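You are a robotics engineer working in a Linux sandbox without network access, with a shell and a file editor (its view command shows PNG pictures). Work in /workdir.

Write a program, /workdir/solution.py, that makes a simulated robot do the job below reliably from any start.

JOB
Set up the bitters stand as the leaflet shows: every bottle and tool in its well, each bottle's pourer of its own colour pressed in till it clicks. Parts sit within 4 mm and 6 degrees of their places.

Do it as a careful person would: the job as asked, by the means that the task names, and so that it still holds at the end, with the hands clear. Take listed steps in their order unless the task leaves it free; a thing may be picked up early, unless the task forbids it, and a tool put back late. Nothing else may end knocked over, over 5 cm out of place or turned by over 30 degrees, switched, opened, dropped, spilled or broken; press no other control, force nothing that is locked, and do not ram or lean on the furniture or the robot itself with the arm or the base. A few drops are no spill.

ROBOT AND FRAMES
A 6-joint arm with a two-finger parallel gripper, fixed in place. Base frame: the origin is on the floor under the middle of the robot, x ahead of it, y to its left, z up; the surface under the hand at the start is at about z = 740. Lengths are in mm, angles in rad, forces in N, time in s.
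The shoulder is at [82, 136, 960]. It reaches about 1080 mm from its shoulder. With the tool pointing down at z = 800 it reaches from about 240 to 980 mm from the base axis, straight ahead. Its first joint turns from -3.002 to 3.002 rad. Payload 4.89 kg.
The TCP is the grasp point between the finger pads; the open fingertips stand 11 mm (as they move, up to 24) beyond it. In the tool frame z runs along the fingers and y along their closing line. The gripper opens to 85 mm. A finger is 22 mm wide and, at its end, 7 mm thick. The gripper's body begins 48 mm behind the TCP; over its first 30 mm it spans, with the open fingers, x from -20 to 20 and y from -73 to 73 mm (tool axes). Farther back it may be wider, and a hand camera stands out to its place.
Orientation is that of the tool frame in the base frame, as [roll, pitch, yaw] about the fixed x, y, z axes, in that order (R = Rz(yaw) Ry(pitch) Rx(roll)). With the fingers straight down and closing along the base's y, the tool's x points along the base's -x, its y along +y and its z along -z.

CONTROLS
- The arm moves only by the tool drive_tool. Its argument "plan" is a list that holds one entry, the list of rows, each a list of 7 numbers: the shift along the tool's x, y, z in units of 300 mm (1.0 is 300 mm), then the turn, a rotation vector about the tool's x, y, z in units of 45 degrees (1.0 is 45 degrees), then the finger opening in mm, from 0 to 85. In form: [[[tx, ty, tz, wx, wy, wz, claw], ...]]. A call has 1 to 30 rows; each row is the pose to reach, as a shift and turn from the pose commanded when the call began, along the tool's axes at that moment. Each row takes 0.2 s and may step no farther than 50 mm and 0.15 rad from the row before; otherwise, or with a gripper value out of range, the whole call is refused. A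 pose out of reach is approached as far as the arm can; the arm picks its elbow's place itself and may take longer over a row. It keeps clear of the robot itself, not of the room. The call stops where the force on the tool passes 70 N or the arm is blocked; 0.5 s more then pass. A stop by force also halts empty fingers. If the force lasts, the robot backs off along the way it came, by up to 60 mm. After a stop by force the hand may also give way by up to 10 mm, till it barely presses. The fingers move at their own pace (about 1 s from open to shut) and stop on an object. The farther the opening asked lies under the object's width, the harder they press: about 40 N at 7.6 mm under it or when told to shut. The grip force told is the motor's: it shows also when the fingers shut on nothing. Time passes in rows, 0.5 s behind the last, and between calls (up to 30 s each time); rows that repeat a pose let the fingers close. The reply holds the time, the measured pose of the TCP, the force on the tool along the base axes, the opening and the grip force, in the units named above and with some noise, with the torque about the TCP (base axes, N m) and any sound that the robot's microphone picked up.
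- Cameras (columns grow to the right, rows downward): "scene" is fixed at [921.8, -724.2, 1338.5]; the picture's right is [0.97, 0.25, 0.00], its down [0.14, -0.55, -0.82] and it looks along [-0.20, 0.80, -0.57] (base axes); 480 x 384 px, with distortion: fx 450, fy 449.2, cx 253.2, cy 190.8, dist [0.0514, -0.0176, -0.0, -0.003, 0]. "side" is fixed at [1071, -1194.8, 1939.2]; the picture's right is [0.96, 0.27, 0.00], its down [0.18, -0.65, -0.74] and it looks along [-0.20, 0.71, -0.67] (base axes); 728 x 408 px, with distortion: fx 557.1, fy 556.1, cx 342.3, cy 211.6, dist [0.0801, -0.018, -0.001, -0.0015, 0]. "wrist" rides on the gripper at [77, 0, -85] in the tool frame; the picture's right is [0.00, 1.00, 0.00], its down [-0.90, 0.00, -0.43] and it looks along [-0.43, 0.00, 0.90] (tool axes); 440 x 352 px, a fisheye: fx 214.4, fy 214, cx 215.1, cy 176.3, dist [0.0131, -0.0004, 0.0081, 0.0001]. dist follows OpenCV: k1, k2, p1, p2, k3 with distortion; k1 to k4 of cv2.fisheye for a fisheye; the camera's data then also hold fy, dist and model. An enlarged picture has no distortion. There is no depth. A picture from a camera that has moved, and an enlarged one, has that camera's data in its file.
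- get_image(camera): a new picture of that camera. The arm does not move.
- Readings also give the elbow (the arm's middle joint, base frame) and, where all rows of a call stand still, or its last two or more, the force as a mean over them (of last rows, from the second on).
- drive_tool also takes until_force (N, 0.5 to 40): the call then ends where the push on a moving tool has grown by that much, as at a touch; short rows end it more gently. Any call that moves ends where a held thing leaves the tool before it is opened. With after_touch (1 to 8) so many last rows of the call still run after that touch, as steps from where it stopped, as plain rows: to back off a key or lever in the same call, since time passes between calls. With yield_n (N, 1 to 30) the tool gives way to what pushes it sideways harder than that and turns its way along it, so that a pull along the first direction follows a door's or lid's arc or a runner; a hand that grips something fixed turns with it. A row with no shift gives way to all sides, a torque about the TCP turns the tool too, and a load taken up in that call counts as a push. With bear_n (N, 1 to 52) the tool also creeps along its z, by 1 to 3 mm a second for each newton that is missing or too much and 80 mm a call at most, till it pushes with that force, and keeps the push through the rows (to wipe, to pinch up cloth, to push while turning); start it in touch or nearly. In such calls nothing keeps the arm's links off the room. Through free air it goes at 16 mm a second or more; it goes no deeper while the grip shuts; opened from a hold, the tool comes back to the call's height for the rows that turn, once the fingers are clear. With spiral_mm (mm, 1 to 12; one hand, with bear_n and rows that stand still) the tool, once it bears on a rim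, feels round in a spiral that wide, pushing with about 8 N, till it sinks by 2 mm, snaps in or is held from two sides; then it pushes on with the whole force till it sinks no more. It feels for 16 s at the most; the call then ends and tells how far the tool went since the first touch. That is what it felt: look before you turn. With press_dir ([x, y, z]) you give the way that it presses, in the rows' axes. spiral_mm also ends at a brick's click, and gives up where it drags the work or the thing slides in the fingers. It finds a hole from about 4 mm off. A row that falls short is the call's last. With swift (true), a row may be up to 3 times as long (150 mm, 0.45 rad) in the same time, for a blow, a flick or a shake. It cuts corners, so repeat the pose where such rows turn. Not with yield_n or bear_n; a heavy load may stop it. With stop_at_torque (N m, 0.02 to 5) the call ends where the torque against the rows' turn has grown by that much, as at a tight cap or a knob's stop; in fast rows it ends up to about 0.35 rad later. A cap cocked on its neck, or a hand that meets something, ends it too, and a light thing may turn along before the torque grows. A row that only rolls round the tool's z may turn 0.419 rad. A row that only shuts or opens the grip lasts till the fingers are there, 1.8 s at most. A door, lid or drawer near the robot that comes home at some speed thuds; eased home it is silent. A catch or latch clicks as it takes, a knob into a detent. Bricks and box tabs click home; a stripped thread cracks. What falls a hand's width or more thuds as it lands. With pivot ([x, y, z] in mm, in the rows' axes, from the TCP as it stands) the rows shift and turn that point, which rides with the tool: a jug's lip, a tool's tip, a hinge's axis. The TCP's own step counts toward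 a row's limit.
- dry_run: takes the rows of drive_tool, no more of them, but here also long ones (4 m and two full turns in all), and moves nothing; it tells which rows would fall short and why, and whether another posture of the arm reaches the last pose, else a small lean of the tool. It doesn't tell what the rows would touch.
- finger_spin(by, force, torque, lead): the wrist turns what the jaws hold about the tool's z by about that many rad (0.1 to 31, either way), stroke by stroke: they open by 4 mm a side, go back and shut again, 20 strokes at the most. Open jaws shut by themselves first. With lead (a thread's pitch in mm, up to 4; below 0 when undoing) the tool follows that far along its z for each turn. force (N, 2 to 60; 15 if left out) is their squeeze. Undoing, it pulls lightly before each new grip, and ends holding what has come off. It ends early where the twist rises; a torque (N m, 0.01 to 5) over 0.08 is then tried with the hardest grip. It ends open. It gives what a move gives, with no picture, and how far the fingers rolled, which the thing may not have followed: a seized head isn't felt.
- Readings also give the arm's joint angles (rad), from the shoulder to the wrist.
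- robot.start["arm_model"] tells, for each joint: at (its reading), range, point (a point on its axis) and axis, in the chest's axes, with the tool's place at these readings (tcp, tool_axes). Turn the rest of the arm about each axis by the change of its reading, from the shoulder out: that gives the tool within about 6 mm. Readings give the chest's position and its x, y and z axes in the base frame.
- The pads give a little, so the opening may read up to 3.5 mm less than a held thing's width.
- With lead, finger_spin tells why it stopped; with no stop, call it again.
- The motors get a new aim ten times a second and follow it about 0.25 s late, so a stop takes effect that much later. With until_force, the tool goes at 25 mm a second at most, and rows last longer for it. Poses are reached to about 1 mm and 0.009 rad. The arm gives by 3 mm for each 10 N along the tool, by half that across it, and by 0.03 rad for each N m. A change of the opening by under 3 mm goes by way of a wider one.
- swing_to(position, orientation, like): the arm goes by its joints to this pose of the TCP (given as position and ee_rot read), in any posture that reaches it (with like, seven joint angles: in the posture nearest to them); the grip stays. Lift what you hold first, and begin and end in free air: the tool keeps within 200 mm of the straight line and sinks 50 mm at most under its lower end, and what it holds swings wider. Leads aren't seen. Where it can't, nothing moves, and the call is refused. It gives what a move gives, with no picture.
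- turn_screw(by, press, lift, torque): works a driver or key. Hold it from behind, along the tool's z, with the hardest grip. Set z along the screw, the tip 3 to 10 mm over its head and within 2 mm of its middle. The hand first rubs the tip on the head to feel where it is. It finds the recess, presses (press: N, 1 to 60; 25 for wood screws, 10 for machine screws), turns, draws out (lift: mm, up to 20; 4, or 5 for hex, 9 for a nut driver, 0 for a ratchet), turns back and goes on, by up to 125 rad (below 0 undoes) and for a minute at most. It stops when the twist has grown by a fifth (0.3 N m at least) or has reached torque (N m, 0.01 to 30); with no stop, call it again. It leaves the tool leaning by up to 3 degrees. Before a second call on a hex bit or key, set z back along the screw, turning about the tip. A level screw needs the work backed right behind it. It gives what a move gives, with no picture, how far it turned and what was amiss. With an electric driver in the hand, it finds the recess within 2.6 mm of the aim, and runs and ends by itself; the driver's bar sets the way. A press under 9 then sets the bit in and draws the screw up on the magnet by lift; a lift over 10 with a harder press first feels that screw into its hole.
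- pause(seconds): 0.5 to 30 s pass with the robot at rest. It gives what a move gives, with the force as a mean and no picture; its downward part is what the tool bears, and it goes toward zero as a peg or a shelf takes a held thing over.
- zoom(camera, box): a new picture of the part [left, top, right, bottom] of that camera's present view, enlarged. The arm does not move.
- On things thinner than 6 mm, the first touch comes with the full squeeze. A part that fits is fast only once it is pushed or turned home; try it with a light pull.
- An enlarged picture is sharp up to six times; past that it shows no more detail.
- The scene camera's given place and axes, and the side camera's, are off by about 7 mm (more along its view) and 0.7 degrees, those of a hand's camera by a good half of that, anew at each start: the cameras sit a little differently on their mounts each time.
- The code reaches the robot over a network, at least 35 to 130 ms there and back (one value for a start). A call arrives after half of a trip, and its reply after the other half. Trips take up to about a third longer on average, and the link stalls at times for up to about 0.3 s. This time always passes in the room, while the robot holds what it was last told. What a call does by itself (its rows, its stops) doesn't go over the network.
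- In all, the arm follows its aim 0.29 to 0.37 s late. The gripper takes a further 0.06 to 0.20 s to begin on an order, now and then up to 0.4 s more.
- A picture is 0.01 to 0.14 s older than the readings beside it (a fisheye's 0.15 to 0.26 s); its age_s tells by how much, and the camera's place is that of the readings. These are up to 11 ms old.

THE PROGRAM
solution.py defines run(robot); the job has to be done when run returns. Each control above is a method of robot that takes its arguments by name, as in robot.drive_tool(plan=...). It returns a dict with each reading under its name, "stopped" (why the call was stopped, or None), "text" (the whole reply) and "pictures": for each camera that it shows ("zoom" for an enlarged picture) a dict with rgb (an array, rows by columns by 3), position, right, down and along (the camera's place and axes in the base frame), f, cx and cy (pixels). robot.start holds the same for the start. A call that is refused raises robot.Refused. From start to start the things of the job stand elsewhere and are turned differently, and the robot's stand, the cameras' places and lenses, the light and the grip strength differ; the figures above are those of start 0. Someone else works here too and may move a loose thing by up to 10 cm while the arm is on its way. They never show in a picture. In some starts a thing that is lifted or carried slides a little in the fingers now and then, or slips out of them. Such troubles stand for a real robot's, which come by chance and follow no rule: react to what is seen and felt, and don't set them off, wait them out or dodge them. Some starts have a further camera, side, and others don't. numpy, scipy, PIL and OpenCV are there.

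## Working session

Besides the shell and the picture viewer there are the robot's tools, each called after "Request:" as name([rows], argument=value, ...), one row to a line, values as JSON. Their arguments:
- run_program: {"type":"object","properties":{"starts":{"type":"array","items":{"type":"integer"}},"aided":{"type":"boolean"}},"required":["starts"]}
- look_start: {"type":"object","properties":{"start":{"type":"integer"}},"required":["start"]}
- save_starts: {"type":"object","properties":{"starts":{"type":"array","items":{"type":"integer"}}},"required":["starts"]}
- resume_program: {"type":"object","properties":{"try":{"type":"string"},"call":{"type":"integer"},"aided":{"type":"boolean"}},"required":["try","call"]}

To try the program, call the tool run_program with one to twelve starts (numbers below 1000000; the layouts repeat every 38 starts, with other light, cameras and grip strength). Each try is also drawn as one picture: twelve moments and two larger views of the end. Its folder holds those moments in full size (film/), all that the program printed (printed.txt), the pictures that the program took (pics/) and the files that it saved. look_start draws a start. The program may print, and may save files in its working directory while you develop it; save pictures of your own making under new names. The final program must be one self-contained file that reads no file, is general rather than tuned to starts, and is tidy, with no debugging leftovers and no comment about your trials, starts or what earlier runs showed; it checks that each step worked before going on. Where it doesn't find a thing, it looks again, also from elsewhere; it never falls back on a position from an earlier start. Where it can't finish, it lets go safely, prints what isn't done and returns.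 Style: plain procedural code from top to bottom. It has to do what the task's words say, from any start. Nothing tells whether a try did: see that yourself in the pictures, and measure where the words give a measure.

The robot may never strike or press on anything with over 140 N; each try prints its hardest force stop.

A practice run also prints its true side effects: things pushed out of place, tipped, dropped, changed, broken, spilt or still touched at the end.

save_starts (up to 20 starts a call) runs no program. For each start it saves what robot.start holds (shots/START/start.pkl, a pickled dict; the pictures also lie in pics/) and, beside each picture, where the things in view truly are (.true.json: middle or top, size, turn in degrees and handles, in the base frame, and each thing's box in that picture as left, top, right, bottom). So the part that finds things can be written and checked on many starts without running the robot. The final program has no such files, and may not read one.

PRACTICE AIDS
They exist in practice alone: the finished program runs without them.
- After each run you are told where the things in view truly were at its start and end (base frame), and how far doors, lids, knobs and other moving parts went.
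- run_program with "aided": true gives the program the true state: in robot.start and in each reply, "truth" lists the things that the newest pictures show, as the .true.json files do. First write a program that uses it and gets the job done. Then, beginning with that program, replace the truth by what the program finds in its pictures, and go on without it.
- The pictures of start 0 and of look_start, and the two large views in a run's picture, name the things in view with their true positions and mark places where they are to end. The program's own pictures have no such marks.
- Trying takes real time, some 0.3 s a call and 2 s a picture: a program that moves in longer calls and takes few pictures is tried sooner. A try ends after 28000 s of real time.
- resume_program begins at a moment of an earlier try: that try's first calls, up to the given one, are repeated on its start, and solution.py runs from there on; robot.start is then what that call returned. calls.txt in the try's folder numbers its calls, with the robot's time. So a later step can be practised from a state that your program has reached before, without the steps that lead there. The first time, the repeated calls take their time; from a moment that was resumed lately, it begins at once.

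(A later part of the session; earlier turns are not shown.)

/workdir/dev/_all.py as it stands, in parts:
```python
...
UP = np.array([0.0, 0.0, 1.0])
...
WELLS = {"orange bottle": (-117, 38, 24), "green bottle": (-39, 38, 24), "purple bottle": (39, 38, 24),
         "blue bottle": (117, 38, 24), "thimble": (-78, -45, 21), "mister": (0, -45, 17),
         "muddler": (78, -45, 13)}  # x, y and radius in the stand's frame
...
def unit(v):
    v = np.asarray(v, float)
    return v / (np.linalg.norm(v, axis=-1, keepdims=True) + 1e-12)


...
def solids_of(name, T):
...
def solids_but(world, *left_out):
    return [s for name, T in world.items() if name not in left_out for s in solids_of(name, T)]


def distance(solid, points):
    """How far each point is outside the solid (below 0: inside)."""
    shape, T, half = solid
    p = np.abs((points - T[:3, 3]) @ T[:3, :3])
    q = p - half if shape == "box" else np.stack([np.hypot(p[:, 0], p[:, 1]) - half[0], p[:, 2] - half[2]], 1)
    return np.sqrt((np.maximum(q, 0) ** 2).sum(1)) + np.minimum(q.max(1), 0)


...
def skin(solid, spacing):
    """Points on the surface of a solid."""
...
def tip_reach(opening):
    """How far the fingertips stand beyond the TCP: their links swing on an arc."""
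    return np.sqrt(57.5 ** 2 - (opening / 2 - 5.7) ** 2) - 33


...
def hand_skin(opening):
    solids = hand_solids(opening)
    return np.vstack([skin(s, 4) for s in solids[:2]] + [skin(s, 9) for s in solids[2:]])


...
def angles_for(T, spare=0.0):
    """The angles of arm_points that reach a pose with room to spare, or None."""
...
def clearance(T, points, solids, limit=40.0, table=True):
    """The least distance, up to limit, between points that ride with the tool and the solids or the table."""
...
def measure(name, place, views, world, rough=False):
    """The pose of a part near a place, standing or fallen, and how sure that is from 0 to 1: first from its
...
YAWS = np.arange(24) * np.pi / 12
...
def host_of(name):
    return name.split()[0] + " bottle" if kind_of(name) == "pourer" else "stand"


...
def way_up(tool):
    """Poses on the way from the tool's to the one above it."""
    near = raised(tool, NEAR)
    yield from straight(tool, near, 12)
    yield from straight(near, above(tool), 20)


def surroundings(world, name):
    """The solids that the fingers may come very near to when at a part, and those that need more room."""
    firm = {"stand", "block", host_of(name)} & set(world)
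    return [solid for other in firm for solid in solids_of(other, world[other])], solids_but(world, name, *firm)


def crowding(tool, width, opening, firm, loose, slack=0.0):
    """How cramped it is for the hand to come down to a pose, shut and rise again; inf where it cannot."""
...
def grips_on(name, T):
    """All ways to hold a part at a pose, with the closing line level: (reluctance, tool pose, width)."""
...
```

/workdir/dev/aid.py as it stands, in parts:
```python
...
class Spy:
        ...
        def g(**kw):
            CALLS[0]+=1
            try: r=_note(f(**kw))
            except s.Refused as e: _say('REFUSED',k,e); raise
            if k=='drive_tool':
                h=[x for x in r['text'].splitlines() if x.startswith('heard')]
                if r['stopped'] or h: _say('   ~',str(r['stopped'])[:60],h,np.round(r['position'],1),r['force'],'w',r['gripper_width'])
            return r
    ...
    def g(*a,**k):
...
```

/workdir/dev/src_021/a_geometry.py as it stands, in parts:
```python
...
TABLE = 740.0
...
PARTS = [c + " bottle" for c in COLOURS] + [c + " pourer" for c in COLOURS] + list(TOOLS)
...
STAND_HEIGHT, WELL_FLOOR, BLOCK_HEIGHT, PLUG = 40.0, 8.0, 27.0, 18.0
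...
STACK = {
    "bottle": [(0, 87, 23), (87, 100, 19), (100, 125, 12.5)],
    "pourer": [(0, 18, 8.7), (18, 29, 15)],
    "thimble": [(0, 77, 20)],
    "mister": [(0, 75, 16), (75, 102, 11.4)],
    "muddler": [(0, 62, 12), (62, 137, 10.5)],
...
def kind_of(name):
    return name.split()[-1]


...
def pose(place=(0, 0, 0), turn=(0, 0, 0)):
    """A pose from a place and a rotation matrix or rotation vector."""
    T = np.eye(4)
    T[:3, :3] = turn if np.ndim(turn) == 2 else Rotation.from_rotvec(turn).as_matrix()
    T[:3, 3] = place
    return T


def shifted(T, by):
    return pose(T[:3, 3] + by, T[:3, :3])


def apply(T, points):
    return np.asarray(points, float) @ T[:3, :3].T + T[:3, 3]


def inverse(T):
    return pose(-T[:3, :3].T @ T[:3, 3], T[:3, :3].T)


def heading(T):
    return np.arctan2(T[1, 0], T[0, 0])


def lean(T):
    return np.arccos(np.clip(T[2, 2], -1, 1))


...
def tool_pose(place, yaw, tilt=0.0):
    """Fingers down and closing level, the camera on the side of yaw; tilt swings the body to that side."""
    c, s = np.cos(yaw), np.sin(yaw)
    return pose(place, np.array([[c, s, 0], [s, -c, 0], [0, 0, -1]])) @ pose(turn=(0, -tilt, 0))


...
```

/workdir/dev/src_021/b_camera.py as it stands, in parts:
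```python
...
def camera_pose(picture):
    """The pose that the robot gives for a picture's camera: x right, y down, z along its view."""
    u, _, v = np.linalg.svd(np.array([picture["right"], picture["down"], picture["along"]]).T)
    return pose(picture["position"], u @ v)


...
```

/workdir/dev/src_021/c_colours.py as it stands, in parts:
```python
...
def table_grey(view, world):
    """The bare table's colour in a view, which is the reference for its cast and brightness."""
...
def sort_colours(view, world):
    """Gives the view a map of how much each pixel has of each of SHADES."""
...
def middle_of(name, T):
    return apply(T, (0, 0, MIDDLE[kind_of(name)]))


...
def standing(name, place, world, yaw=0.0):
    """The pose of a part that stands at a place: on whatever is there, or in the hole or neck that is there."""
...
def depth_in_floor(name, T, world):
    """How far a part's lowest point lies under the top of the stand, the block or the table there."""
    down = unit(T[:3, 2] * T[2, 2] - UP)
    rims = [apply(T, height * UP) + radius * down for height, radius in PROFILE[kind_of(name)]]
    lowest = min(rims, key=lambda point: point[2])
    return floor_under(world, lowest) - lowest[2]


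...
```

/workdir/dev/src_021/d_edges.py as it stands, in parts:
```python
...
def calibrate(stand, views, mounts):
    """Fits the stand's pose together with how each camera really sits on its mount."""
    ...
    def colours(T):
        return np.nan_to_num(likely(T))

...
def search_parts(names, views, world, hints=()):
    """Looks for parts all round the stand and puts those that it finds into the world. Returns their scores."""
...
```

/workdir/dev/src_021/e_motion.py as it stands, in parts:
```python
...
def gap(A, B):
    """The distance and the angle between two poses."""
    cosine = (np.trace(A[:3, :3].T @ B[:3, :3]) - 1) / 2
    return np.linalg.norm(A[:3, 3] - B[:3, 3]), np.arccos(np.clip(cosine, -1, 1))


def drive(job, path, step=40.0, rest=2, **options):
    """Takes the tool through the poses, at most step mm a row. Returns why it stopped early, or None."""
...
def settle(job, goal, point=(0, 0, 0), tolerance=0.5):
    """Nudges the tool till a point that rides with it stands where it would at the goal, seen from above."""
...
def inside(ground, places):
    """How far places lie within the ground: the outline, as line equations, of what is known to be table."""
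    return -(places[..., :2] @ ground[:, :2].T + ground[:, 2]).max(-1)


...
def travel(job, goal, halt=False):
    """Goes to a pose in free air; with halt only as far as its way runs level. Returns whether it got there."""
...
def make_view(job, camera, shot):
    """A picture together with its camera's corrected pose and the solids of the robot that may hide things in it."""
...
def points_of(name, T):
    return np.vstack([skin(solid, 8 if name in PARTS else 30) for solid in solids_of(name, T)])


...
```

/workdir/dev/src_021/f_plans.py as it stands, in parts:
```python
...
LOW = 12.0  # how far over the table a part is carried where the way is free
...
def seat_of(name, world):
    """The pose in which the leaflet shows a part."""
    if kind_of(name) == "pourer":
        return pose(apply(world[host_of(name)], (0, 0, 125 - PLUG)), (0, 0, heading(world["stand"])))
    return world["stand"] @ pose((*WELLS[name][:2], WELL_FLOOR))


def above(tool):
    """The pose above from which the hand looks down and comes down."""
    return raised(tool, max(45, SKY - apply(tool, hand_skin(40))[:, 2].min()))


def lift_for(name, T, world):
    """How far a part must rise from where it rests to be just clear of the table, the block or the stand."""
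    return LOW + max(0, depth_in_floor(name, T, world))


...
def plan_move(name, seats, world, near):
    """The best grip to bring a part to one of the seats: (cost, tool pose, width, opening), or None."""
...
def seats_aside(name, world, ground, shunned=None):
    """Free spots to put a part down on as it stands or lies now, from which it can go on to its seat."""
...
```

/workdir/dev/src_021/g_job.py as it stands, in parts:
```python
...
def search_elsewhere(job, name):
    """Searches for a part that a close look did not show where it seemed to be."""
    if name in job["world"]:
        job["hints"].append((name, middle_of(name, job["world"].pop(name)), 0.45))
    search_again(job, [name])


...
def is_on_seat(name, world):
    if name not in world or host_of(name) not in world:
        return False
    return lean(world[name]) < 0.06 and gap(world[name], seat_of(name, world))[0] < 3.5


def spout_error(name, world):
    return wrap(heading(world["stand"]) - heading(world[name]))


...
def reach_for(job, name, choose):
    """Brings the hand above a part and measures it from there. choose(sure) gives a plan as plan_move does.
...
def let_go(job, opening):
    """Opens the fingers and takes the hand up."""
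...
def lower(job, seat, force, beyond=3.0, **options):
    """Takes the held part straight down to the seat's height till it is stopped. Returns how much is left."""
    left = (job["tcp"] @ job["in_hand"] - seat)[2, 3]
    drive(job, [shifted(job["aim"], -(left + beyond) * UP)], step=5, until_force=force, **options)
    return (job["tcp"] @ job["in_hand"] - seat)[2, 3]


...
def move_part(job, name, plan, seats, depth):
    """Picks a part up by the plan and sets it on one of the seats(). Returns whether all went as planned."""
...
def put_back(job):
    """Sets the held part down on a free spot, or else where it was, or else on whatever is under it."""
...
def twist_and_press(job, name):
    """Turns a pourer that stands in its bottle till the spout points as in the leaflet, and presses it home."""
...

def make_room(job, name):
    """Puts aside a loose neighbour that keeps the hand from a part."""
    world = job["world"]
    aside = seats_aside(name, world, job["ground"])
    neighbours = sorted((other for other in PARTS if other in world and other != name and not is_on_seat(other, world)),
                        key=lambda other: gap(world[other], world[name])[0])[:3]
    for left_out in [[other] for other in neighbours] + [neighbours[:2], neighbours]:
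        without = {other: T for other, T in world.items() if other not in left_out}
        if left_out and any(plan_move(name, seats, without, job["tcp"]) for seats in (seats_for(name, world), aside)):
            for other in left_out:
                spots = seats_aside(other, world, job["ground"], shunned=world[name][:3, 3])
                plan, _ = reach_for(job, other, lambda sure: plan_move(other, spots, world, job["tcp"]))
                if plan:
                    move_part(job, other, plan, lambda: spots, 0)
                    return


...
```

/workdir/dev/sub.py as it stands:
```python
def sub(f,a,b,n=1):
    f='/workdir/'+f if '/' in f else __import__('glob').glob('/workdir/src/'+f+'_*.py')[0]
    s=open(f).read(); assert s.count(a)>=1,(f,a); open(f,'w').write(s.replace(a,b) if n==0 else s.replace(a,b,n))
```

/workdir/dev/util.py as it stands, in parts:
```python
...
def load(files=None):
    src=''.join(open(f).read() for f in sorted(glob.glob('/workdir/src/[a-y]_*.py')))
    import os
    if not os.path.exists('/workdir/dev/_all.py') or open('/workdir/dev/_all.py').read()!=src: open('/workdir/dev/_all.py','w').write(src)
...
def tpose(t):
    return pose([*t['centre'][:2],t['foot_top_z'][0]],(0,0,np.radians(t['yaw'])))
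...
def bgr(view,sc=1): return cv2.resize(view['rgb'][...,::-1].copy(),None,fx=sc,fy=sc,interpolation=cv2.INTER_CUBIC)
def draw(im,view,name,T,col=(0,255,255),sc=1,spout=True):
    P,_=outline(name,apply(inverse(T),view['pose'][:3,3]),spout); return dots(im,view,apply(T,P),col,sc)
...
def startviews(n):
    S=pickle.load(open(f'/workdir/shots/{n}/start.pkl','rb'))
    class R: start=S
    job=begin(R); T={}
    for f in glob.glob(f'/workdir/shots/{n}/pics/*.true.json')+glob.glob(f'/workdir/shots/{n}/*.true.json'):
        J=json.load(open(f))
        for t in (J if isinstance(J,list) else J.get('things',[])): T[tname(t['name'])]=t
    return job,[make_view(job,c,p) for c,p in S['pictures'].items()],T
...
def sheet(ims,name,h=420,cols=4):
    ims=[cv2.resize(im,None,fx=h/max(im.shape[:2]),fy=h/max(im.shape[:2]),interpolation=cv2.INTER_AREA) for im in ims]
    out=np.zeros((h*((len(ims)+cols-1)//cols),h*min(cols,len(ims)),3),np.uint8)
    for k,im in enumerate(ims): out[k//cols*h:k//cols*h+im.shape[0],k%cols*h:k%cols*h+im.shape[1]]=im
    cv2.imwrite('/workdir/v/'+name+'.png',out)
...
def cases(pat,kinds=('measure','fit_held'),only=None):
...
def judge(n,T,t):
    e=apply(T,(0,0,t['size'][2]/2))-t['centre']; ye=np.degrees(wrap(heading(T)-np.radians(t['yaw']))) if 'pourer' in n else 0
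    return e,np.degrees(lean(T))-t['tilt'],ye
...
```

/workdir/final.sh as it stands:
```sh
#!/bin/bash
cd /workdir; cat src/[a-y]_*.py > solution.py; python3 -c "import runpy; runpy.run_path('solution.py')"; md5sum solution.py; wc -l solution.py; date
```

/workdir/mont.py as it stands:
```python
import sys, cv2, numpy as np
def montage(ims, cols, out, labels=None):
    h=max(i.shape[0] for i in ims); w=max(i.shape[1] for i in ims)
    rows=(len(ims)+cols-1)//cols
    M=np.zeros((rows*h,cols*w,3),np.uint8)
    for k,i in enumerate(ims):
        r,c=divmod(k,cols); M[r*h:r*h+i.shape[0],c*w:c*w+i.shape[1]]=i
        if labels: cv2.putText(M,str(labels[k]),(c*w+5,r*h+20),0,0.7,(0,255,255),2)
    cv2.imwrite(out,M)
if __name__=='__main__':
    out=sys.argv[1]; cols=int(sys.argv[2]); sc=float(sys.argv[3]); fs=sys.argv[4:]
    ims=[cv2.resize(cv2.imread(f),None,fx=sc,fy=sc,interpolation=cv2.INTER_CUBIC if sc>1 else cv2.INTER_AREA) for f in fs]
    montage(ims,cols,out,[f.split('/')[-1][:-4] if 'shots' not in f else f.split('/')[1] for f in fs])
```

```bash
cd /workdir && cat > dev/replay.py <<'E'
# views from the pictures of an untraced try
from util import *
from PIL import Image
def shots(d):
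    out={}
    for f in sorted(glob.glob(d+'/pics/*.png')):
        k,c=f.split('/')[-1][:-4].split('_'); J=json.load(open(f[:-4]+'.json')); J['rgb']=np.array(Image.open(f).convert('RGB'))
        cam=c if c!='zoom' else ('scene' if J['position'][2]>1250 and abs(J['position'][1])>500 else 'wrist')
        out[int(k) if int(k) else c]=(cam,J)
    return out
def mkjob(S):
    job={'mounts':{c:np.eye(4) for c in('wrist','scene')},'greys':{},'width':60}
    job['eye']=pose((77,0,-85),np.array([[0,1,0],[-0.9026,0,-0.4305],[-0.4305,0,0.9026]]).T); job['tcp']=tool_pose((560,50,1060),np.pi)
    return job
def view(job,S,k,width=60):
    cam,J=S[k]; job['width']=width
    if cam=='wrist': job['tcp']=camera_pose(J)@inverse(job['eye'])
    return make_view(job,cam,J)
def setup(d,stand):
    S=shots(d); job=mkjob(S); ks=[k for k in S if isinstance(k,int)][:12]
    V=[view(job,S,k,85) for k in ks]
    T,sh=calibrate(stand,[v for v in V if 'model' not in v],job['mounts']); W={'stand':T}
    V=[view(job,S,k,85) for k in ks]
    for c in job['mounts']: job['greys'][c]=np.median([table_grey(v,W) for v in V if v['camera']==c],0)
    return S,job,W
E
cat > dev/t30.py <<'E'
from replay import *
S,job,W=setup('/workdir/runs/021_start1910',pose((544,-49,740),(0,0,np.radians(137))))
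print(W['stand'][:3,3],np.degrees(heading(W['stand'])))
W['block']=pose((813,-141,740),(0,0,np.radians(-45))); W['leaflet']=pose((837,114.5,740),(0,0,np.radians(-45)))
for n in PARTS[:4]: W[n]=seat_of(n,W)
W['orange pourer']=seat_of('orange pourer',W)
for n,(x,y,a) in {'thimble':(700,-182,0),'mister':(709,-321,0),'muddler':(654,-222,0),'purple pourer':(753,-261,93),'blue pourer':(662,-290,-137)}.items(): W[n]=pose((x,y,740),(0,0,np.radians(a)))
pickle.dump((S,job,W),open('/workdir/dev/c1910.pkl','wb'))
V=[sort_colours(view(job,S,k,41),W) for k in (224,225,227,229,232,233)]
W['green pourer']=standing('green pourer',apply(W['green bottle'],(0,0,150)),W)
hints=[('green pourer',middle_of('green pourer',W['green pourer']),2.5)]
om=_all.measure
def m(n,p,v,w,rough=False):
    r=om(n,p,v,w,rough); print('  guess',p,'->',round(r[0],2),middle_of(n,r[1]),np.degrees(lean(r[1])).round()); return r
_all.measure=m
print(search_parts(['green pourer'],V,W,hints), middle_of('green pourer',W['green pourer']))
for ks in ((237,),(237,241),(237,241,245),(241,245,250)):
    v=[sort_colours(view(job,S,k,41),W) for k in ks]
    m('green pourer',np.array([600,-123,795.]),v,W)
E
cd dev && time python3 t30.py
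```

```text
[543.66 -49.38 740.  ] 136.60388518750952Traceback (most recent call last):
  File "/workdir/dev/t30.py", line 12, in <module>
    om=_all.measure
       ^^^^
NameError: name '_all' is not defined. Did you mean: 'all'?

real	0m7.323s
user	0m5.604s
sys	0m0.740s
```

```bash
cd /workdir/dev && sed -i '1a import _all' t30.py && time python3 t30.py
```

```text
[543.66 -49.38 740.  ] 136.60388518750952
  guess [ 545.89 -103.78  878.5 ] -> 0.71 [ 560.6  -107.82  771.49] 0.0
{'green pourer': np.float64(1.5078197549995795)} [ 560.6  -107.82  771.49]
  guess [ 600. -123.  795.] -> 0.62 [ 608.76 -117.02  802.92] 37.0
  guess [ 600. -123.  795.] -> 0.63 [ 606.42 -119.06  803.63] 32.0
  guess [ 600. -123.  795.] -> 0.58 [ 608.93 -115.76  805.11] 61.0
  guess [ 600. -123.  795.] -> 0.73 [ 604.28 -124.86  789.72] 87.0
real	0m38.024s
user	0m37.642s
sys	0m0.580s
```

```bash
cd /workdir && python3 - <<'E'
import glob,cv2,numpy as np,json
d='runs/021_start1910/pics/'
fs=[f for f in sorted(glob.glob(d+'*zoom.png'),key=lambda f:int(f.split('/')[-1].split('_')[0])) if 251<=int(f.split('/')[-1].split('_')[0])]
print(len(fs)); fs=fs[:18]+fs[40::3]
ims=[]
for f in fs[:42]:
    im=cv2.imread(f); s=200/max(im.shape[:2]); im=cv2.resize(im,None,fx=s,fy=s,interpolation=cv2.INTER_AREA)
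    c=np.zeros((200,200,3),np.uint8); c[:im.shape[0],:im.shape[1]]=im
    cv2.putText(c,f.split('/')[-1][:-9],(4,16),0,0.55,(0,255,255),1); ims.append(c)
while len(ims)%7: ims.append(np.zeros_like(ims[0]))
cv2.imwrite('v/f1910.png',np.vstack([np.hstack(ims[i:i+7]) for i in range(0,len(ims),7)]))
E
```

```text
94
```

View /workdir/v/f1910.png

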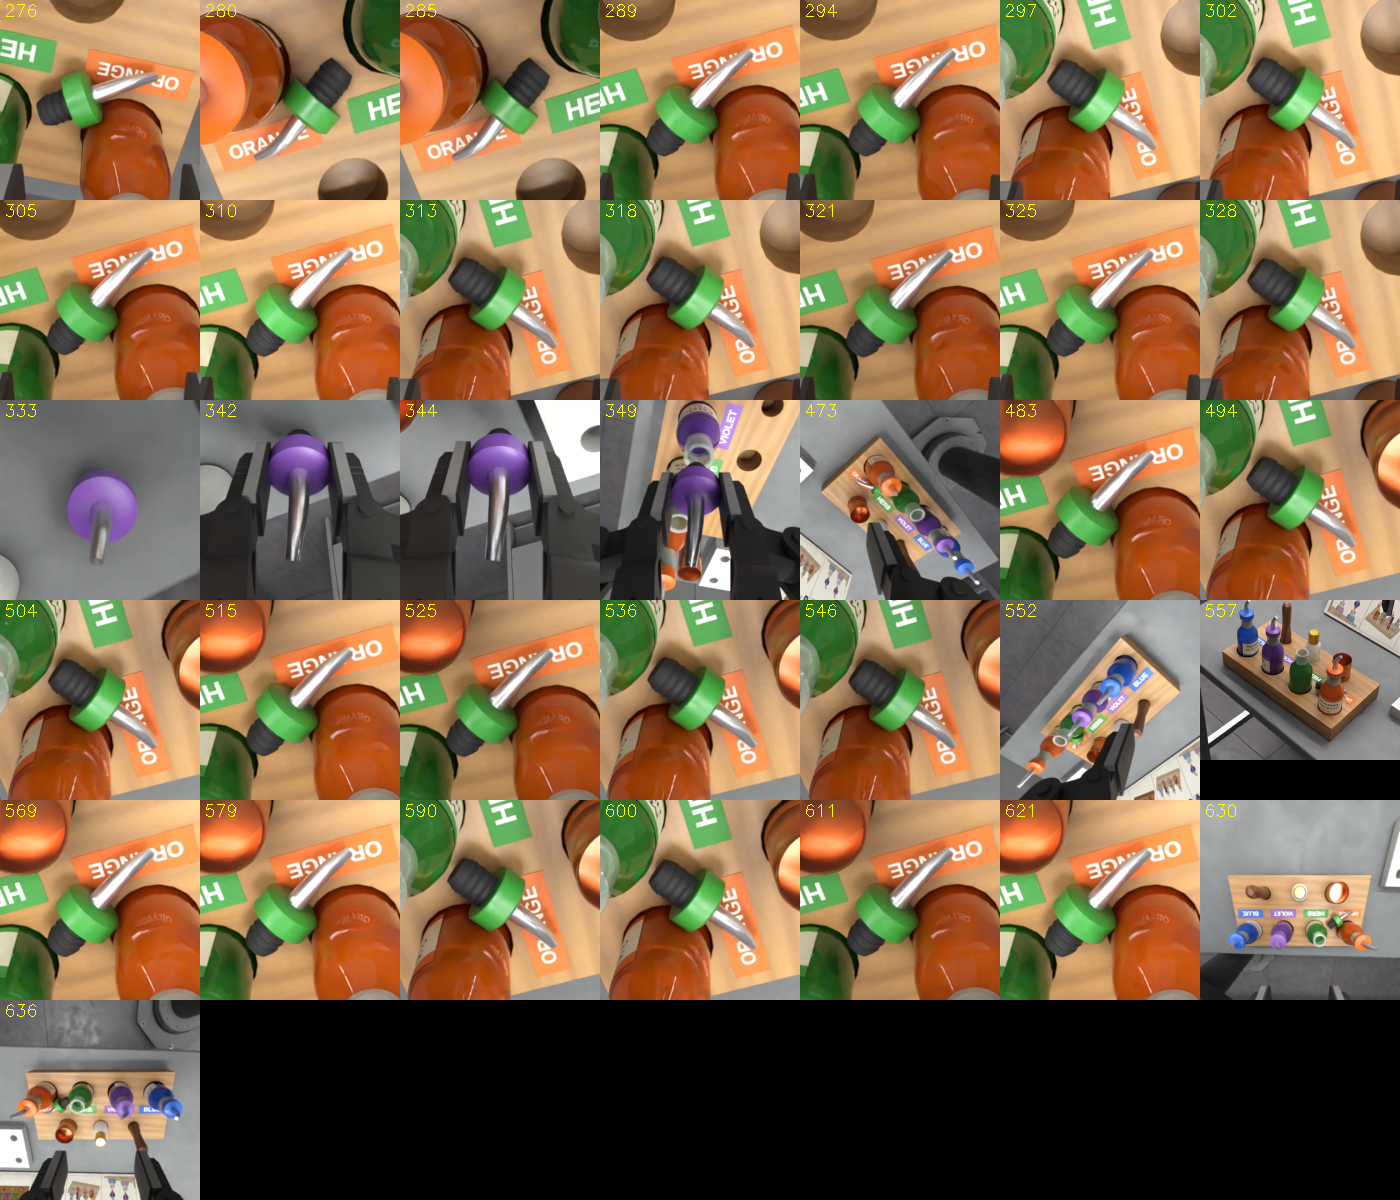

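```bash
cd /workdir/dev && cat > t31.py <<'E'
from replay import *
import _all
S,job,W=pickle.load(open('c1910.pkl','rb'))
v=[sort_colours(view(job,S,k,41),W) for k in (276,280,289)]
q,T=measure('green pourer',np.array([604,-124,795.]),v,W); print(q,middle_of('green pourer',T),np.degrees(lean(T)),T[:3,2],T[:3,0], apply(inverse(W['stand']),middle_of('green pourer',T)))
W['green pourer']=T; pickle.dump(W,open('w1910.pkl','wb'))
firm,loose=surroundings(W,'green pourer')
rows=[]
for c,tool,w in grips_on('green pourer',T):
    for sp in (6,):
        f,l=5,14
        for TT,j in itertools.chain([(tool,w+sp),(tool,w)],zip(way_up(tool),itertools.repeat(w+sp))):
            f=min(f,min(distance(s,apply(TT,hand_skin(j))).min() for s in firm)); l=min(l,min(distance(s,apply(TT,hand_skin(j))).min() for s in loose))
        rows.append((min(l,f+1.8),w,round(np.degrees(np.pi-lean(tool))),round(f,1),round(l,1),angles_for(tool,1) is not None))
for r in sorted(rows,reverse=True)[:14]: print(r)
# deeper collar grip: room between the spout and the hand
for passing in (8,13,15,17):
    worst=min(clearance(tool_pose((0,0,23.5),y,t)@pose((0,0,passing-tip_reach(30))),hand_skin(30),solids_of('pourer',np.eye(4))[2:],20,table=False) for y in YAWS for t in np.arange(-6,7)*.15)
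    print(passing,worst)
E
python3 t31.py
```

```text
0.832857142857143 [ 599.11 -119.34  795.01] 88.73283540112713 [ 0.99 -0.15  0.02] [0.07 0.59 0.8 ] [-88.36  12.74  55.01]
(np.float64(-0.7026585731263886), 9, 52, np.float64(3.8), np.float64(-0.7), True)
(np.float64(-0.7026585731263886), 9, 52, np.float64(3.8), np.float64(-0.7), False)
(np.float64(-0.7794433079299878), 9, 43, np.float64(4.4), np.float64(-0.8), True)
(np.float64(-0.7794433079299878), 9, 43, np.float64(4.4), np.float64(-0.8), True)
(np.float64(-1.9780687095639742), 9, 34, 5, np.float64(-2.0), True)
(np.float64(-1.9780687095639742), 9, 34, 5, np.float64(-2.0), True)
(np.float64(-3.0226258448161483), 12, 17, np.float64(-4.8), np.float64(2.4), True)
(np.float64(-3.0226258448161483), 12, 17, np.float64(-4.8), np.float64(2.4), True)
(np.float64(-3.3529122578982653), 12, 1, np.float64(-5.2), np.float64(-1.3), True)
(np.float64(-3.3529122578982653), 12, 1, np.float64(-5.2), np.float64(-1.4), True)
(np.float64(-3.4859441652269654), 12, 17, np.float64(-5.3), np.float64(6.2), True)
(np.float64(-3.4859441652269654), 12, 17, np.float64(-5.3), np.float64(6.2), True)
(np.float64(-3.5776365527999054), 9, 26, 5, np.float64(-3.6), True)
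(np.float64(-3.5776365527999054), 9, 26, 5, np.float64(-3.6), True)
8 4.631559101817391
13 4.692452054648593
15 3.5704226914872232
17 3.2198190055146854
```

```bash
cd /workdir/dev && cat > t32.py <<'E'
from util import *
import _all
def lying_cases(count,seed=0):
    rng=np.random.default_rng(seed); stands=[]
    for n in range(0,38):
        try: stands.append(tpose(startviews(n)[2]['stand']))
        except Exception as e: pass
    out=[]
    while len(out)<count:
        W={'stand':stands[rng.integers(len(stands))]}; W['stand'][2,3]=740; k=rng.integers(4)
        for n in PARTS[:4]+PARTS[4:4+k]: W[n]=seat_of(n,W)
        name=PARTS[4+k]; x0=WELLS[host_of(name)][0]
        p=np.array([np.clip(x0+rng.normal()*45,-145,145),rng.uniform(-60,72),55.])
        R=pose(turn=(0,0,rng.uniform(0,6.28)))@pose(turn=(0,np.pi/2,0))@pose(turn=(0,0,rng.uniform(0,6.28)))
        others=solids_but(W,'stand')
        for _ in range(40):
            T=W['stand']@pose(p)@R@pose(-23.5*UP); P=np.vstack([skin(s,3) for s in solids_of(name,T)])
            d=[distance(s,P).min() for s in others]; j=int(np.argmin(d))
            if d[j]>-0.2: break
            away=apply(inverse(W['stand']),P[distance(others[j],P).argmin()])-apply(inverse(W['stand']),others[j][1][:3,3]); p=p+unit(away*[1,1,0])*(0.3-d[j])
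        else: continue
        if abs(p[0])>150 or abs(p[1])>76 or any(np.hypot(p[0]-x,p[1]-y)<r for n,(x,y,r) in WELLS.items()): continue
        W[name]=T; out.append((name,W,p,min(d)))
    return out
if __name__=='__main__':
    C=lying_cases(120); W=pickle.load(open('w1910.pkl','rb')); C.append(('green pourer',W,np.array([-88,12,55]),0)); pickle.dump(C,open('lying.pkl','wb'))
    print(len(C),np.mean([c[3]<1 for c in C]))
E
python3 t32.py && cat > t33.py <<'E'
from util import *
import _all
C=pickle.load(open('lying.pkl','rb'))
def across(T,height,width,x=0):
    axis=T[:3,2]
    for yaw in np.arctan2(axis[1],axis[0])+np.array([0,np.pi]):
        for tilt in np.arange(-7,8)*.15:
            yield tool_pose(apply(T,(x,0,height)),yaw,tilt)@pose((0,0,3.5-tip_reach(width))),width
def faces(T,tilts):
    axis=T[:3,2]
    for y in (axis,-axis):
        down=unit(axis*axis[2]-UP)
        for tilt,aside in itertools.product(tilts,(0,4,-4)):
            tool=pose(apply(T,(0,0,24.3)),np.c_[np.cross(y,down),y,down])@pose(turn=(0,tilt,0))
            yield tool@pose((aside,0,-8.8-tip_reach(12))),12
def ok(gs,firm,loose):
    return any(np.pi-lean(t)<1.15 and crowding(t,w,w+6,firm,loose)<np.inf for t,w in gs)
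R=[]
for name,W,p,d in C:
    T=W[name]; firm,loose=surroundings(W,name); f2=firm+loose
    G=[(t,w) for c,t,w in grips_on(name,T)]
    r=[ok([g for g in G if g[1]==30],firm,loose),ok([g for g in G if g[1]==9],firm,loose),ok([g for g in G if g[1]==12],firm,loose),
       ok([g for g in G if g[1]!=12],f2,[]),ok(across(T,57,7,-3.7),f2,[]),ok(across(T,8,17),f2,[]),ok(faces(T,(0,.15,-.15,.3,-.3,.45,-.45,.6,-.6,.75,-.75,.9,-.9)),f2,[])]
    R.append(r)
    if not any(r[:3]): print(p[:2].round(),round(np.degrees(np.arctan2(*(T[:3,2]@W['stand'][:3,:3])[1::-1]))),name,[int(x) for x in r])
R=np.array(R); print(R.mean(0),'now',R[:,:3].any(1).mean(),'firm',R[:,:4].any(1).mean(),'tip',R[:,:5].any(1).mean(),'plug',R[:,:6].any(1).mean(),'faces',R.any(1).mean(),'no faces',R[:,[0,1,3,4,5]].any(1).mean())
E
time python3 t33.py
```

```text
121 0.5702479338842975
[89. 64.] 12 blue pourer [0, 0, 0, 0, 0, 0, 0]
[-82.  20.] -127 orange pourer [0, 0, 0, 0, 0, 0, 0]
[-72.  69.] -113 green pourer [0, 0, 0, 0, 0, 1, 0]
[106.   2.] 122 purple pourer [0, 0, 0, 0, 0, 1, 1]
[79. 64.] 21 blue pourer [0, 0, 0, 0, 0, 0, 1]
[-7. 73.] 41 purple pourer [0, 0, 0, 0, 1, 0, 1]
[-73.  21.] -28 green pourer [0, 0, 0, 0, 0, 0, 1]
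[ 6. 18.] -15 green pourer [0, 0, 0, 0, 0, 0, 1]
[-73.  56.] 52 purple pourer [0, 0, 0, 0, 1, 0, 0]
[136.  71.] -27 blue pourer [0, 0, 0, 0, 0, 0, 0]
[-75.  18.] 70 green pourer [0, 0, 0, 0, 0, 1, 0]
[-84.  55.] 158 orange pourer [0, 0, 0, 0, 0, 0, 1]
[84. 59.] 31 purple pourer [0, 0, 0, 0, 0, 0, 1]
[ 1. 33.] 131 green pourer [0, 0, 0, 0, 0, 0, 0]
[85. 14.] 80 blue pourer [0, 0, 0, 0, 0, 1, 0]
[-77.  46.] -128 orange pourer [0, 0, 0, 0, 0, 0, 0]
[95. 70.] -133 blue pourer [0, 0, 0, 0, 0, 0, 1]
[-78.  36.] 61 purple pourer [0, 0, 0, 0, 0, 0, 0]
[ 4. 67.] -119 purple pourer [0, 0, 0, 0, 0, 1, 0]
[-62.   6.] 128 green pourer [0, 0, 0, 0, 0, 1, 0]
[73. 21.] -125 purple pourer [0, 0, 0, 0, 1, 0, 0]
[-81.  60.] 162 orange pourer [0, 0, 0, 0, 0, 0, 1]
[-3. 25.] 62 green pourer [0, 0, 0, 0, 0, 0, 0]
[74. 59.] 171 blue pourer [0, 0, 0, 0, 0, 0, 1]
[-4. 21.] 72 green pourer [0, 0, 0, 0, 0, 0, 0]
[65. 65.] -81 blue pourer [0, 0, 0, 0, 0, 1, 0]
[-80.  60.] 158 green pourer [0, 0, 0, 0, 0, 0, 1]
[-88  12] -145 green pourer [0, 0, 0, 0, 1, 0, 1]
[0.41 0.48 0.68 0.57 0.51 0.49 0.82] now 0.768595041322314 firm 0.768595041322314 tip 0.8016528925619835 plug 0.859504132231405 faces 0.9338842975206612 no faces 0.71900826446281
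real	1m21.551s
user	1m17.396s
sys	0m0.081s
```

```bash
cd /workdir/dev && cat > t34.py <<'E'
from util import *
ims=[]
for c in cases('022_*',('measure',),'purple bottle'):
    k=int(c['tag'].split(':')[1])
    if k in (105,109,113,142,147):
        v=c['views'][-1]; n=c['name']
        q,T=measure(n,middle_of(n,c['world'][n]),c['views'],c['world'])
        print(c['tag'],q,judge(n,T,c['truth']),c['truth']['centre'],c['truth']['yaw'],T[:3,2])
        ims.append(draw(bgr(v),v,n,T))
sheet(ims,'lyb',h=400,cols=3)
E
python3 t34.py
```

```text
1910:105 0.895056179775281 (array([ 32.2 , -30.94,   0.16]), np.float64(0.9549392631405311), 0) [378.0, 93.0, 763.0] -133.0 [ 0.73 -0.68 -0.02]
1910:109 0.8217204301075269 (array([ 31.14, -29.43,  -0.07]), np.float64(-0.031072732267560355), 0) [378.0, 93.0, 763.0] -133.0 [ 0.73 -0.68  0.  ]
1910:113 0.7206451612903226 (array([ 30.74, -29.13,  -0.07]), np.float64(0.09982055943717683), 0) [378.0, 93.0, 763.0] -133.0 [ 0.73 -0.68 -0.  ]
1910:142 0.8630769230769231 (array([ 33.11, -32.5 ,   0.22]), np.float64(1.1845202019856487), 0) [354.0, 69.0, 763.0] -135.0 [ 0.7  -0.71 -0.02]
1910:147 0.7414981273408239 (array([ 2.16, -1.76, -0.03]), np.float64(0.2682327458807663), 0) [354.0, 69.0, 763.0] -135.0 [-0.71  0.71 -0.  ]
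```

View /workdir/v/lyb.png

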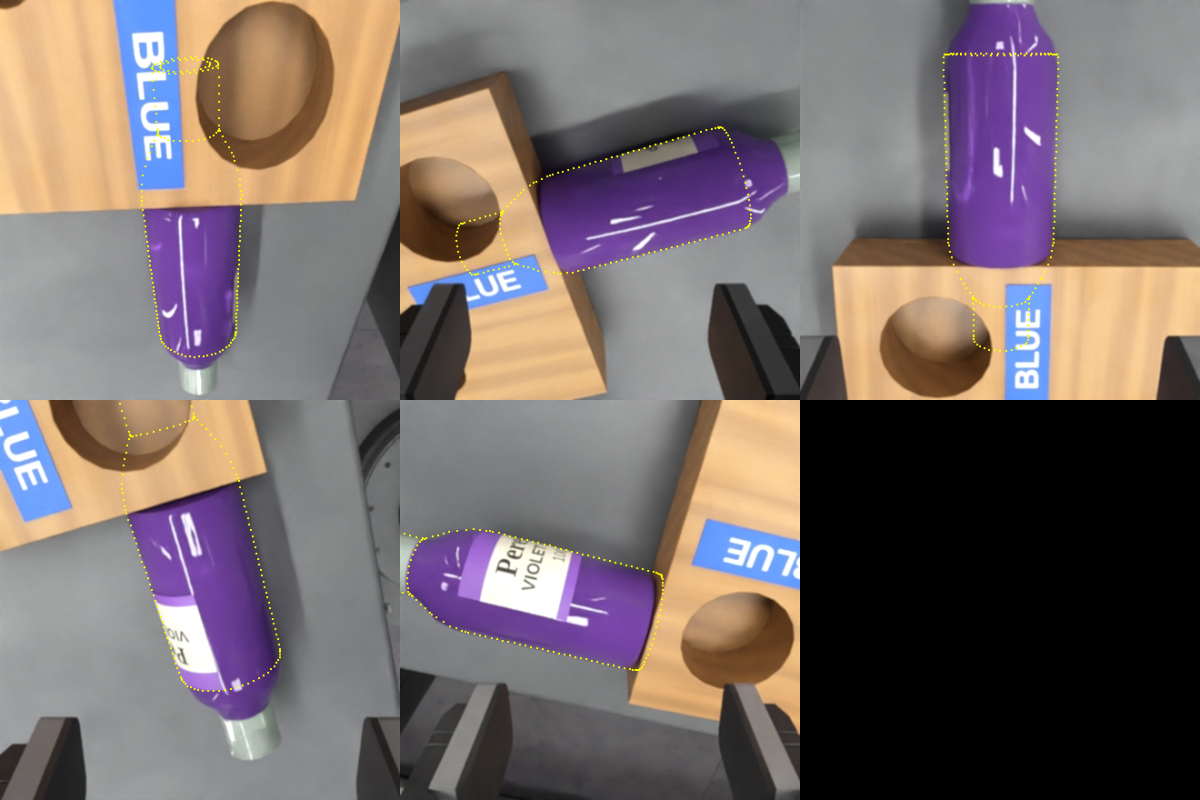

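```bash
cd /workdir/dev && python3 - <<'E'
from sub import sub
# hollows and burial
sub('a','''SPOUT = np.array(''','''HOLLOWS = {"stand": [(x, y, WELL_FLOOR, radius) for x, y, radius in WELLS.values()], "bottle": [(0, 0, 100, 9.4)],
           "block": [(x, y, 0, 9.5) for x in (-35, 35) for y in (-35, 35)]}  # x, y, floor and radius
SPOUT = np.array(''')
sub('c','''def fallen(name, place, world):''','''def is_buried(name, T, world):
    """Whether a part at a pose would have its axis inside another thing, other than in a well, hole or neck."""
    spine = apply(T, np.outer(np.linspace(3, STACK[kind_of(name)][-1][1] - 3, 9), UP))
    for other in set(world) - {name}:
        own = apply(inverse(world[other]), spine)
        for x, y, floor, radius in HOLLOWS.get(kind_of(other), ()):
            own = own[(np.hypot(own[:, 0] - x, own[:, 1] - y) > radius) | (own[:, 2] < floor)]
        if np.linalg.norm(own, axis=1).min(initial=np.inf) < 180 and any(
                distance(solid, own).min() < -1 for solid in solids_of(other, np.eye(4))):
            return True
    return False


def fallen(name, place, world):''')
sub('d','''        return share * min(1.0, colours(T) / ample), T''','''        return share * min(1.0, colours(T) / ample) * (0.4 if is_buried(name, T, world) else 1), T''')
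sub('d','for end in ends for along in range(-36, 37, 9)]','for end in ends for along in range(-45, 46, 9)]')
sub('d','if ranks[k] > 0.6 * max(ranks)]','if ranks[k] > 0.6 * min(1, max(ranks))]')
# grips
sub('f','''[(23.5, 30, 8, 0), (23.5, 30, 3.5, 0.7), (46, 9, 5, 5)],''','''[(23.5, 30, 15, 0), (23.5, 30, 8, 0.6), (23.5, 30, 3.5, 1.2), (46, 9, 5, 5), (6, 17, 4, 4)],''')
sub('f','itertools.product((0, 0.15, -0.15, 0.3, -0.3), (0, 4, -4))','itertools.product(np.arange(-6, 7) * 0.15, (0, 4, -4))')
sub('f','''yield 3 + 2 * abs(tilt)''','''yield 4 + 2 * abs(tilt)''')
sub('f','''def plan_release(''','''def seat_is_blocked(name, world):
    """Whether a stray part lies where this one must come down."""
    strays = [solid for other in PARTS if other in world and other != name and not is_on_seat(other, world)
              for solid in solids_of(other, world[other])]
    column = points_of(name, np.eye(4))
    return any(clearance(shifted(seat_of(name, world), z * UP), column, strays, 2, table=False) < 1 for z in (0, 40))


def plan_release(''')
old='''def is_on_seat(name, world):
    if name not in world or host_of(name) not in world:
        return False
    return lean(world[name]) < 0.06 and gap(world[name], seat_of(name, world))[0] < 3.5


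'''
sub('g',old,'')
sub('f','def above(tool):',old+'def above(tool):')
sub('g','[:120]:','[:180]:')
# a hold that has changed
sub('g','''    job["held"], job["origin"] = name, job["world"][name]
''','''    job["held"], job["origin"], job["grip width"] = name, job["world"][name], job["width"]
''')
sub('g','''def check_hold(job, also=()):
    """Measures how the part lies in the fingers now. Returns the picture, or nothing if the part is gone."""
    name, world = job["held"], job["world"]
    if job["width"] < 3:
''','''def hold_is_lost(job):
    """Whether the part has left the fingers, or has slid so far that it hangs by a thinner piece."""
    return job["width"] < max(3, job["grip width"] - 5)


def check_hold(job, also=()):
    """Measures how the part lies in the fingers now. Returns the picture, or nothing if the hold is lost."""
    name, world = job["held"], job["world"]
    if hold_is_lost(job):
''')
sub('g','''        drive(job, [start], step=10, rest=1)
        settle(job, start, job["in_hand"][:3, 3], 0.35)
        left = lower(job, seat, 4)
        if job["width"] < 3:
            return False
''','''        if drive(job, [start], step=10, rest=1, until_force=8) and job["tcp"][2, 3] > start[2, 3] + 2:
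            break
        settle(job, start, job["in_hand"][:3, 3], 0.35)
        left = lower(job, seat, 4)
        if hold_is_lost(job):
            return False
''')
sub('g','''    width, job["heard"] = job["width"], []
    drive(''','''    job["heard"] = []
    drive(''')
sub('g','''        if width > 25:
            press''','''        if job["width"] > 25:
            press''')
sub('g','''    if not done and job["width"] > 3:
        put_back(job)
    slipped = job["width"] < 3
    if slipped:
        world[name] = standing(name, middle_of(name, job["tcp"] @ job["in_hand"]), world)
        job["hints"].append((name, middle_of(name, world[name]), 2.5))
    let_go(job, width + 11)
    if slipped:
        job["robot"].pause(seconds=2)
''','''    if not done and job["width"] > 3:
        put_back(job)
    slipped, place = hold_is_lost(job), middle_of(name, job["tcp"] @ job["in_hand"])
    let_go(job, max(job["width"], 9) + 11)
    if slipped:
        world[name] = standing(name, place, world)
        job["hints"].append((name, middle_of(name, world[name]), 2.5))
        job["robot"].pause(seconds=2)
''')
sub('g','''    """Sets the held part down on a free spot, or else where it was, or else on whatever is under it."""
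    name, world, origin = job["held"], job["world"], job["origin"]
    spots = seats_aside(name, {**world, name: origin}, job["ground"]) + [(5, origin)]
    seat = plan_release(name, job["in_hand"], job["width"], spots, world, job["tcp"], 1.6)[1]
    seat = origin if seat is None else seat
    travel(job, shifted(seat, lift_for(name, seat, world) * UP) @ inverse(job["in_hand"]))
    if job["width"] > 3:
        lower(job, seat, 3, beyond=5)
''','''    """Sets the held part down: at once if it is just over the table, else on a free spot or where it was."""
    name, world, origin = job["held"], job["world"], job["origin"]
    here, sunk = job["tcp"] @ job["in_hand"], 30 * hold_is_lost(job)
    job["in_hand"] = inverse(job["tcp"]) @ shifted(here, -sunk * UP)
    seat = shifted(here, depth_in_floor(name, here, world) * UP)
    if points_of(name, here)[:, 2].min() > TABLE + 2 * LOW or inside(job["ground"], here[:3, 3]) < 0:
        spots = seats_aside(name, {**world, name: origin}, job["ground"]) + [(5, origin)]
        seat = plan_release(name, job["in_hand"], job["width"], spots, world, job["tcp"], 1.6)[1]
        seat = origin if seat is None else seat
        travel(job, shifted(seat, lift_for(name, seat, world) * UP) @ inverse(job["in_hand"]))
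    if job["width"] > 3:
        lower(job, seat, 3, beyond=5 + sunk)
''')
sub('g','''        if is_on_seat(name, world) and kind_of(name) == "pourer":
            twist_and_press(job, name)
''','''        if is_on_seat(name, world) and kind_of(name) == "pourer":
            twist_and_press(job, name)
        elif seat_is_blocked(name, world):
            return False
''')
E
cd .. && ./final.sh && grep -n "def move_part" -A32 src/g_job.py
```

```text
f315315ef2bc34b208c258fedb00d7a8  solution.py
1948 solution.py
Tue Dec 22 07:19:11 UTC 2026
340:def move_part(job, name, plan, seats, depth):
341-    """Picks a part up by the plan and sets it on one of the seats(). Returns whether all went as planned."""
342-    world = job["world"]
343-    if not grip(job, name, plan):
344-        return False
345-    job["heard"] = []
346-    drive(job, [raised(job["aim"], lift_for(name, world[name], world))], step=10, rest=3)
347-    seat = carry(job, seats, depth)
348-    done = seat is not None and (insert(job, seat, depth) if depth else lower(job, seat, 3, beyond=5) < 5)
349-    if done and depth and kind_of(name) == "pourer":
350-        if job["width"] > 25:
351-            press(job, name)
352-        elif job["heard"]:
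353-            job["clicked"].add(name)
354-    if not done and job["width"] > 3:
355-        put_back(job)
356-    slipped, place = hold_is_lost(job), middle_of(name, job["tcp"] @ job["in_hand"])
357-    let_go(job, max(job["width"], 9) + 11)
358-    if slipped:
359-        world[name] = standing(name, place, world)
360-        job["hints"].append((name, middle_of(name, world[name]), 2.5))
361-        job["robot"].pause(seconds=2)
362-        search_again(job, [name])
363-    elif done and depth:
364-        world[name] = pose(seat[:3, 3], (0, 0, heading(world[name])))
365-    return done
366-
367-
368-def put_back(job):
369-    """Sets the held part down: at once if it is just over the table, else on a free spot or where it was."""
370-    name, world, origin = job["held"], job["world"], job["origin"]
371-    here, sunk = job["tcp"] @ job["in_hand"], 30 * hold_is_lost(job)
372-    job["in_hand"] = inverse(job["tcp"]) @ shifted(here, -sunk * UP)
```

```bash
cd /workdir/dev && python3 - <<'E'
from sub import sub
import re,glob
f=glob.glob('/workdir/src/f_*.py')[0]; s=open(f).read()
a=s.index('def seat_is_blocked'); b=s.index('def plan_release(')
s=s[:a]+'''def strays_at_seat(name, world):
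    """The other parts that lie where this one must come down."""
    column = np.vstack([points_of(name, shifted(seat_of(name, world), z * UP)) for z in (0, 40)])
    return [other for other in PARTS if other in world and other not in (name, host_of(name))
            and clearance(np.eye(4), column, solids_of(other, world[other]), 2, table=False) < 1]


'''+s[b:]
old='''def is_on_seat(name, world):
    if name not in world or host_of(name) not in world:
        return False
    return lean(world[name]) < 0.06 and gap(world[name], seat_of(name, world))[0] < 3.5


'''
s=s.replace(old,''); open(f,'w').write(s)
sub('g','def spout_error(',old+'def spout_error(')
sub('g','''        elif seat_is_blocked(name, world):
            return False
''','''        elif strays := set(strays_at_seat(name, world)) - job["seated"]:
            put_aside(job, min(strays))
''')
sub('g','''def make_room(job, name):''','''def put_aside(job, name, shunned=None):
    """Takes a part to a free spot. Returns whether the hand found a way to it."""
    world = job["world"]
    spots = seats_aside(name, world, job["ground"], shunned)
    plan, seen = reach_for(job, name, lambda sure: plan_move(name, spots, world, job["tcp"]))
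    if plan:
        move_part(job, name, plan, lambda: spots, 0)
    elif not seen:
        search_elsewhere(job, name)
    return bool(plan)


def make_room(job, name):''')
sub('g','''            for other in left_out:
                spots = seats_aside(other, world, job["ground"], shunned=world[name][:3, 3])
                plan, _ = reach_for(job, other, lambda sure: plan_move(other, spots, world, job["tcp"]))
                if plan:
                    move_part(job, other, plan, lambda: spots, 0)
                    return
''','''            if any(put_aside(job, other, world[name][:3, 3]) for other in left_out if other in world):
                return
''')
sub('g','''    """Sets the held part down: at once if it is just over the table, else on a free spot or where it was."""''','''    """Sets the held part down on a free spot or where it was; one that has slid far, at once if it is low."""''')
sub('g','''    if points_of(name, here)[:, 2].min() > TABLE + 2 * LOW or inside(job["ground"], here[:3, 3]) < 0:''','''    if not sunk or points_of(name, here)[:, 2].min() > TABLE + 2 * LOW or inside(job["ground"], here[:3, 3]) < 0:''')
E
cd .. && ./final.sh && grep -n "def search_elsewhere" -A6 src/g_job.py; cat dev/par.sh; cat dev/t22.py | head -40; ls dev
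```

```text
99e189443589149cc4a21647fa8b5b80  solution.py
1955 solution.py
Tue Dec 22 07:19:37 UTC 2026
100:def search_elsewhere(job, name):
101-    """Searches for a part that a close look did not show where it seemed to be."""
102-    if name in job["world"]:
103-        job["hints"].append((name, middle_of(name, job["world"].pop(name)), 0.45))
104-    search_again(job, [name])
105-
106-
export OMP_NUM_THREADS=1 OPENBLAS_NUM_THREADS=1; python3 $1 0 > /tmp/o0 2>&1 & python3 $1 1 > /tmp/o1 2>&1; wait; cat /tmp/o0 /tmp/o1
from util import *
import _all,os
rows=[]
for d in sorted(glob.glob('/workdir/runs/01[34]_*'))[int(sys.argv[1])::4]:
    L=runlog(d); W=dict([e for e in L if len(e['world'])>=13][0]['world']); s=int(d.split('start')[1])
    job={'world':W}; g=[T[:3,3] for n,T in W.items() if n!='leaflet']+list(apply(W['stand'],grid((-155,155),(-80,80),0))); job['ground']=ConvexHull(np.array(g)[:,:2]).equations
    near=tool_pose((600,0,1000),np.pi); o=[]; ims=[]
    for n in ORDER:
        if n in W:
            seats=seats_for(n,W); p=plan_move(n,seats,W,near)
            if p:
                c,tool,w,op=p; ih=inverse(tool)@W[n]; _,seat=plan_release(n,ih,w,seats,W,tool)
                depth=PLUG if 'pourer' in n else 32
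                lift=raised(tool,lift_for(n,W[n],W))
                job.update(aim=lift,tcp=lift,held=n,in_hand=ih,width=w)
                t1=time.time(); path=low_route(job,shifted(seat,(depth+22)*UP)@inverse(ih)); t1=time.time()-t1
                if path is None: o.append(f'{n}:NONE')
                else:
                    P=np.array([(x@ih)[:3,3] for x in [lift]+path]); far=np.linalg.norm(np.diff(P[:,:2],axis=0),axis=1); z=(P[1:,2]+P[:-1,2])/2-TABLE
                    im=topview(W,W['stand'][:3,3],400,400); R=inverse(W['stand']); q=apply(R,P)
                    for x,y,zz in q: cv2.circle(im,(int(200+x/2),int(200-y/2)),2,(0,200,0) if zz<20 else (255,100,0) if zz<45 else (0,0,255),-1)
                    ims.append(im); sheet(ims,f'low{s}',400,4)
                    dense=[x for a,b in zip(path,path[1:]) for x in straight(a,b,4)]; pts,sol=load_points(job),obstacles(job)
                    least=min(clearance(x,pts,sol,table=False) for x in dense)
                    o.append(f'{n[:2]}{n.split()[-1][0]} {P[:,2].max()-TABLE:.0f}/{far.sum():.0f}/c{least:.0f}'); rows.append((kind_of(n),P[:,2].max()-TABLE,far.sum(),far[z>32].sum(),t1))
                near=tool
        W[n]=seat_of(n,W)
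    print(s,*o,flush=True)
for k in ('bottle','pourer','muddler','mister','thimble'):
    r=np.array([x[1:] for x in rows if x[0]==k]); print(k,len(r),'mean top',r[:,0].mean().round(),'share>100',(r[:,0]>100).mean().round(2),'len',r[:,1].mean().round(),'high len',r[:,2].mean().round(),'t',r[:,3].mean().round(1),r[:,3].max().round(1))
_all.py
aid.py
c1910.pkl
collect.py
drop.py
geo.py
hard.pkl
lib0.py
lying.pkl
par.sh
replay.py
solution_021.py
src_017
src_020
src_021
src_before_hints
src_before_low
st18.py
sub.py
t1.py
t10.py
t11.py
t12.py
t13.py
t14.py
t15.py
t16.py
t17.py
t18.py
t19.py
t2.py
t20.py
t21.py
t22.py
t23.py
t24.py
t25.py
t26.py
t27.py
t28.py
t29.py
t3.py
t30.py
t31.py
t32.py
t33.py
t34.py
t4.py
t5.py
t6.py
t7.py
t8.py
t9.py
util.py
w1910.pkl
```

```bash
cd /workdir/dev && cat > t35.py <<'E'
from util import *
import _all, importlib.util
sp=importlib.util.spec_from_file_location('old','/workdir/dev/solution_021.py'); old=importlib.util.module_from_spec(sp); sp.loader.exec_module(old)
half=int(sys.argv[1]); rng=np.random.default_rng(half); t0=time.time(); n=bad=0
for pat in (['022_*','016_start1067','016_start868','016_start946','020_start1254','017_start1104'],['023_*','015_start556','016_start907','016_start1024','014_start477','020_start39'])[half]:
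    for c in cases(pat,('measure',)):
        t=c['truth']; name=c['name']
        if name not in c['world'] or t['centre'][2]<700: continue
        if np.linalg.norm(middle_of(name,c['world'][name])[:2]-t['centre'][:2])>60: continue
        if rng.random()>(0.45 if t['tilt']>10 else 0.12): continue
        if time.time()-t0>520: break
        p=middle_of(name,c['world'][name]); r=[f(name,p,c['views'],c['world']) for f in (old.measure,measure)]
        e=[np.linalg.norm(judge(name,T,t)[0]) for q,T in r]; n+=1
        if abs(e[0]-e[1])>1 or abs(r[0][0]-r[1][0])>0.03: print(c['tag'],name,t['tilt'],len(c['views']),'old %.2f %.1f new %.2f %.1f'%(r[0][0],e[0],r[1][0],e[1]),flush=True)
print(n,'cases')
E
python3 -c "import util"; bash par.sh t35.py
```

```text
868:328 muddler 91 3 old 0.71 5.1 new 0.86 1.1
41 cases
1910:677 green bottle 0 4 old 0.91 1.2 new 0.53 33.5
37 cases
```

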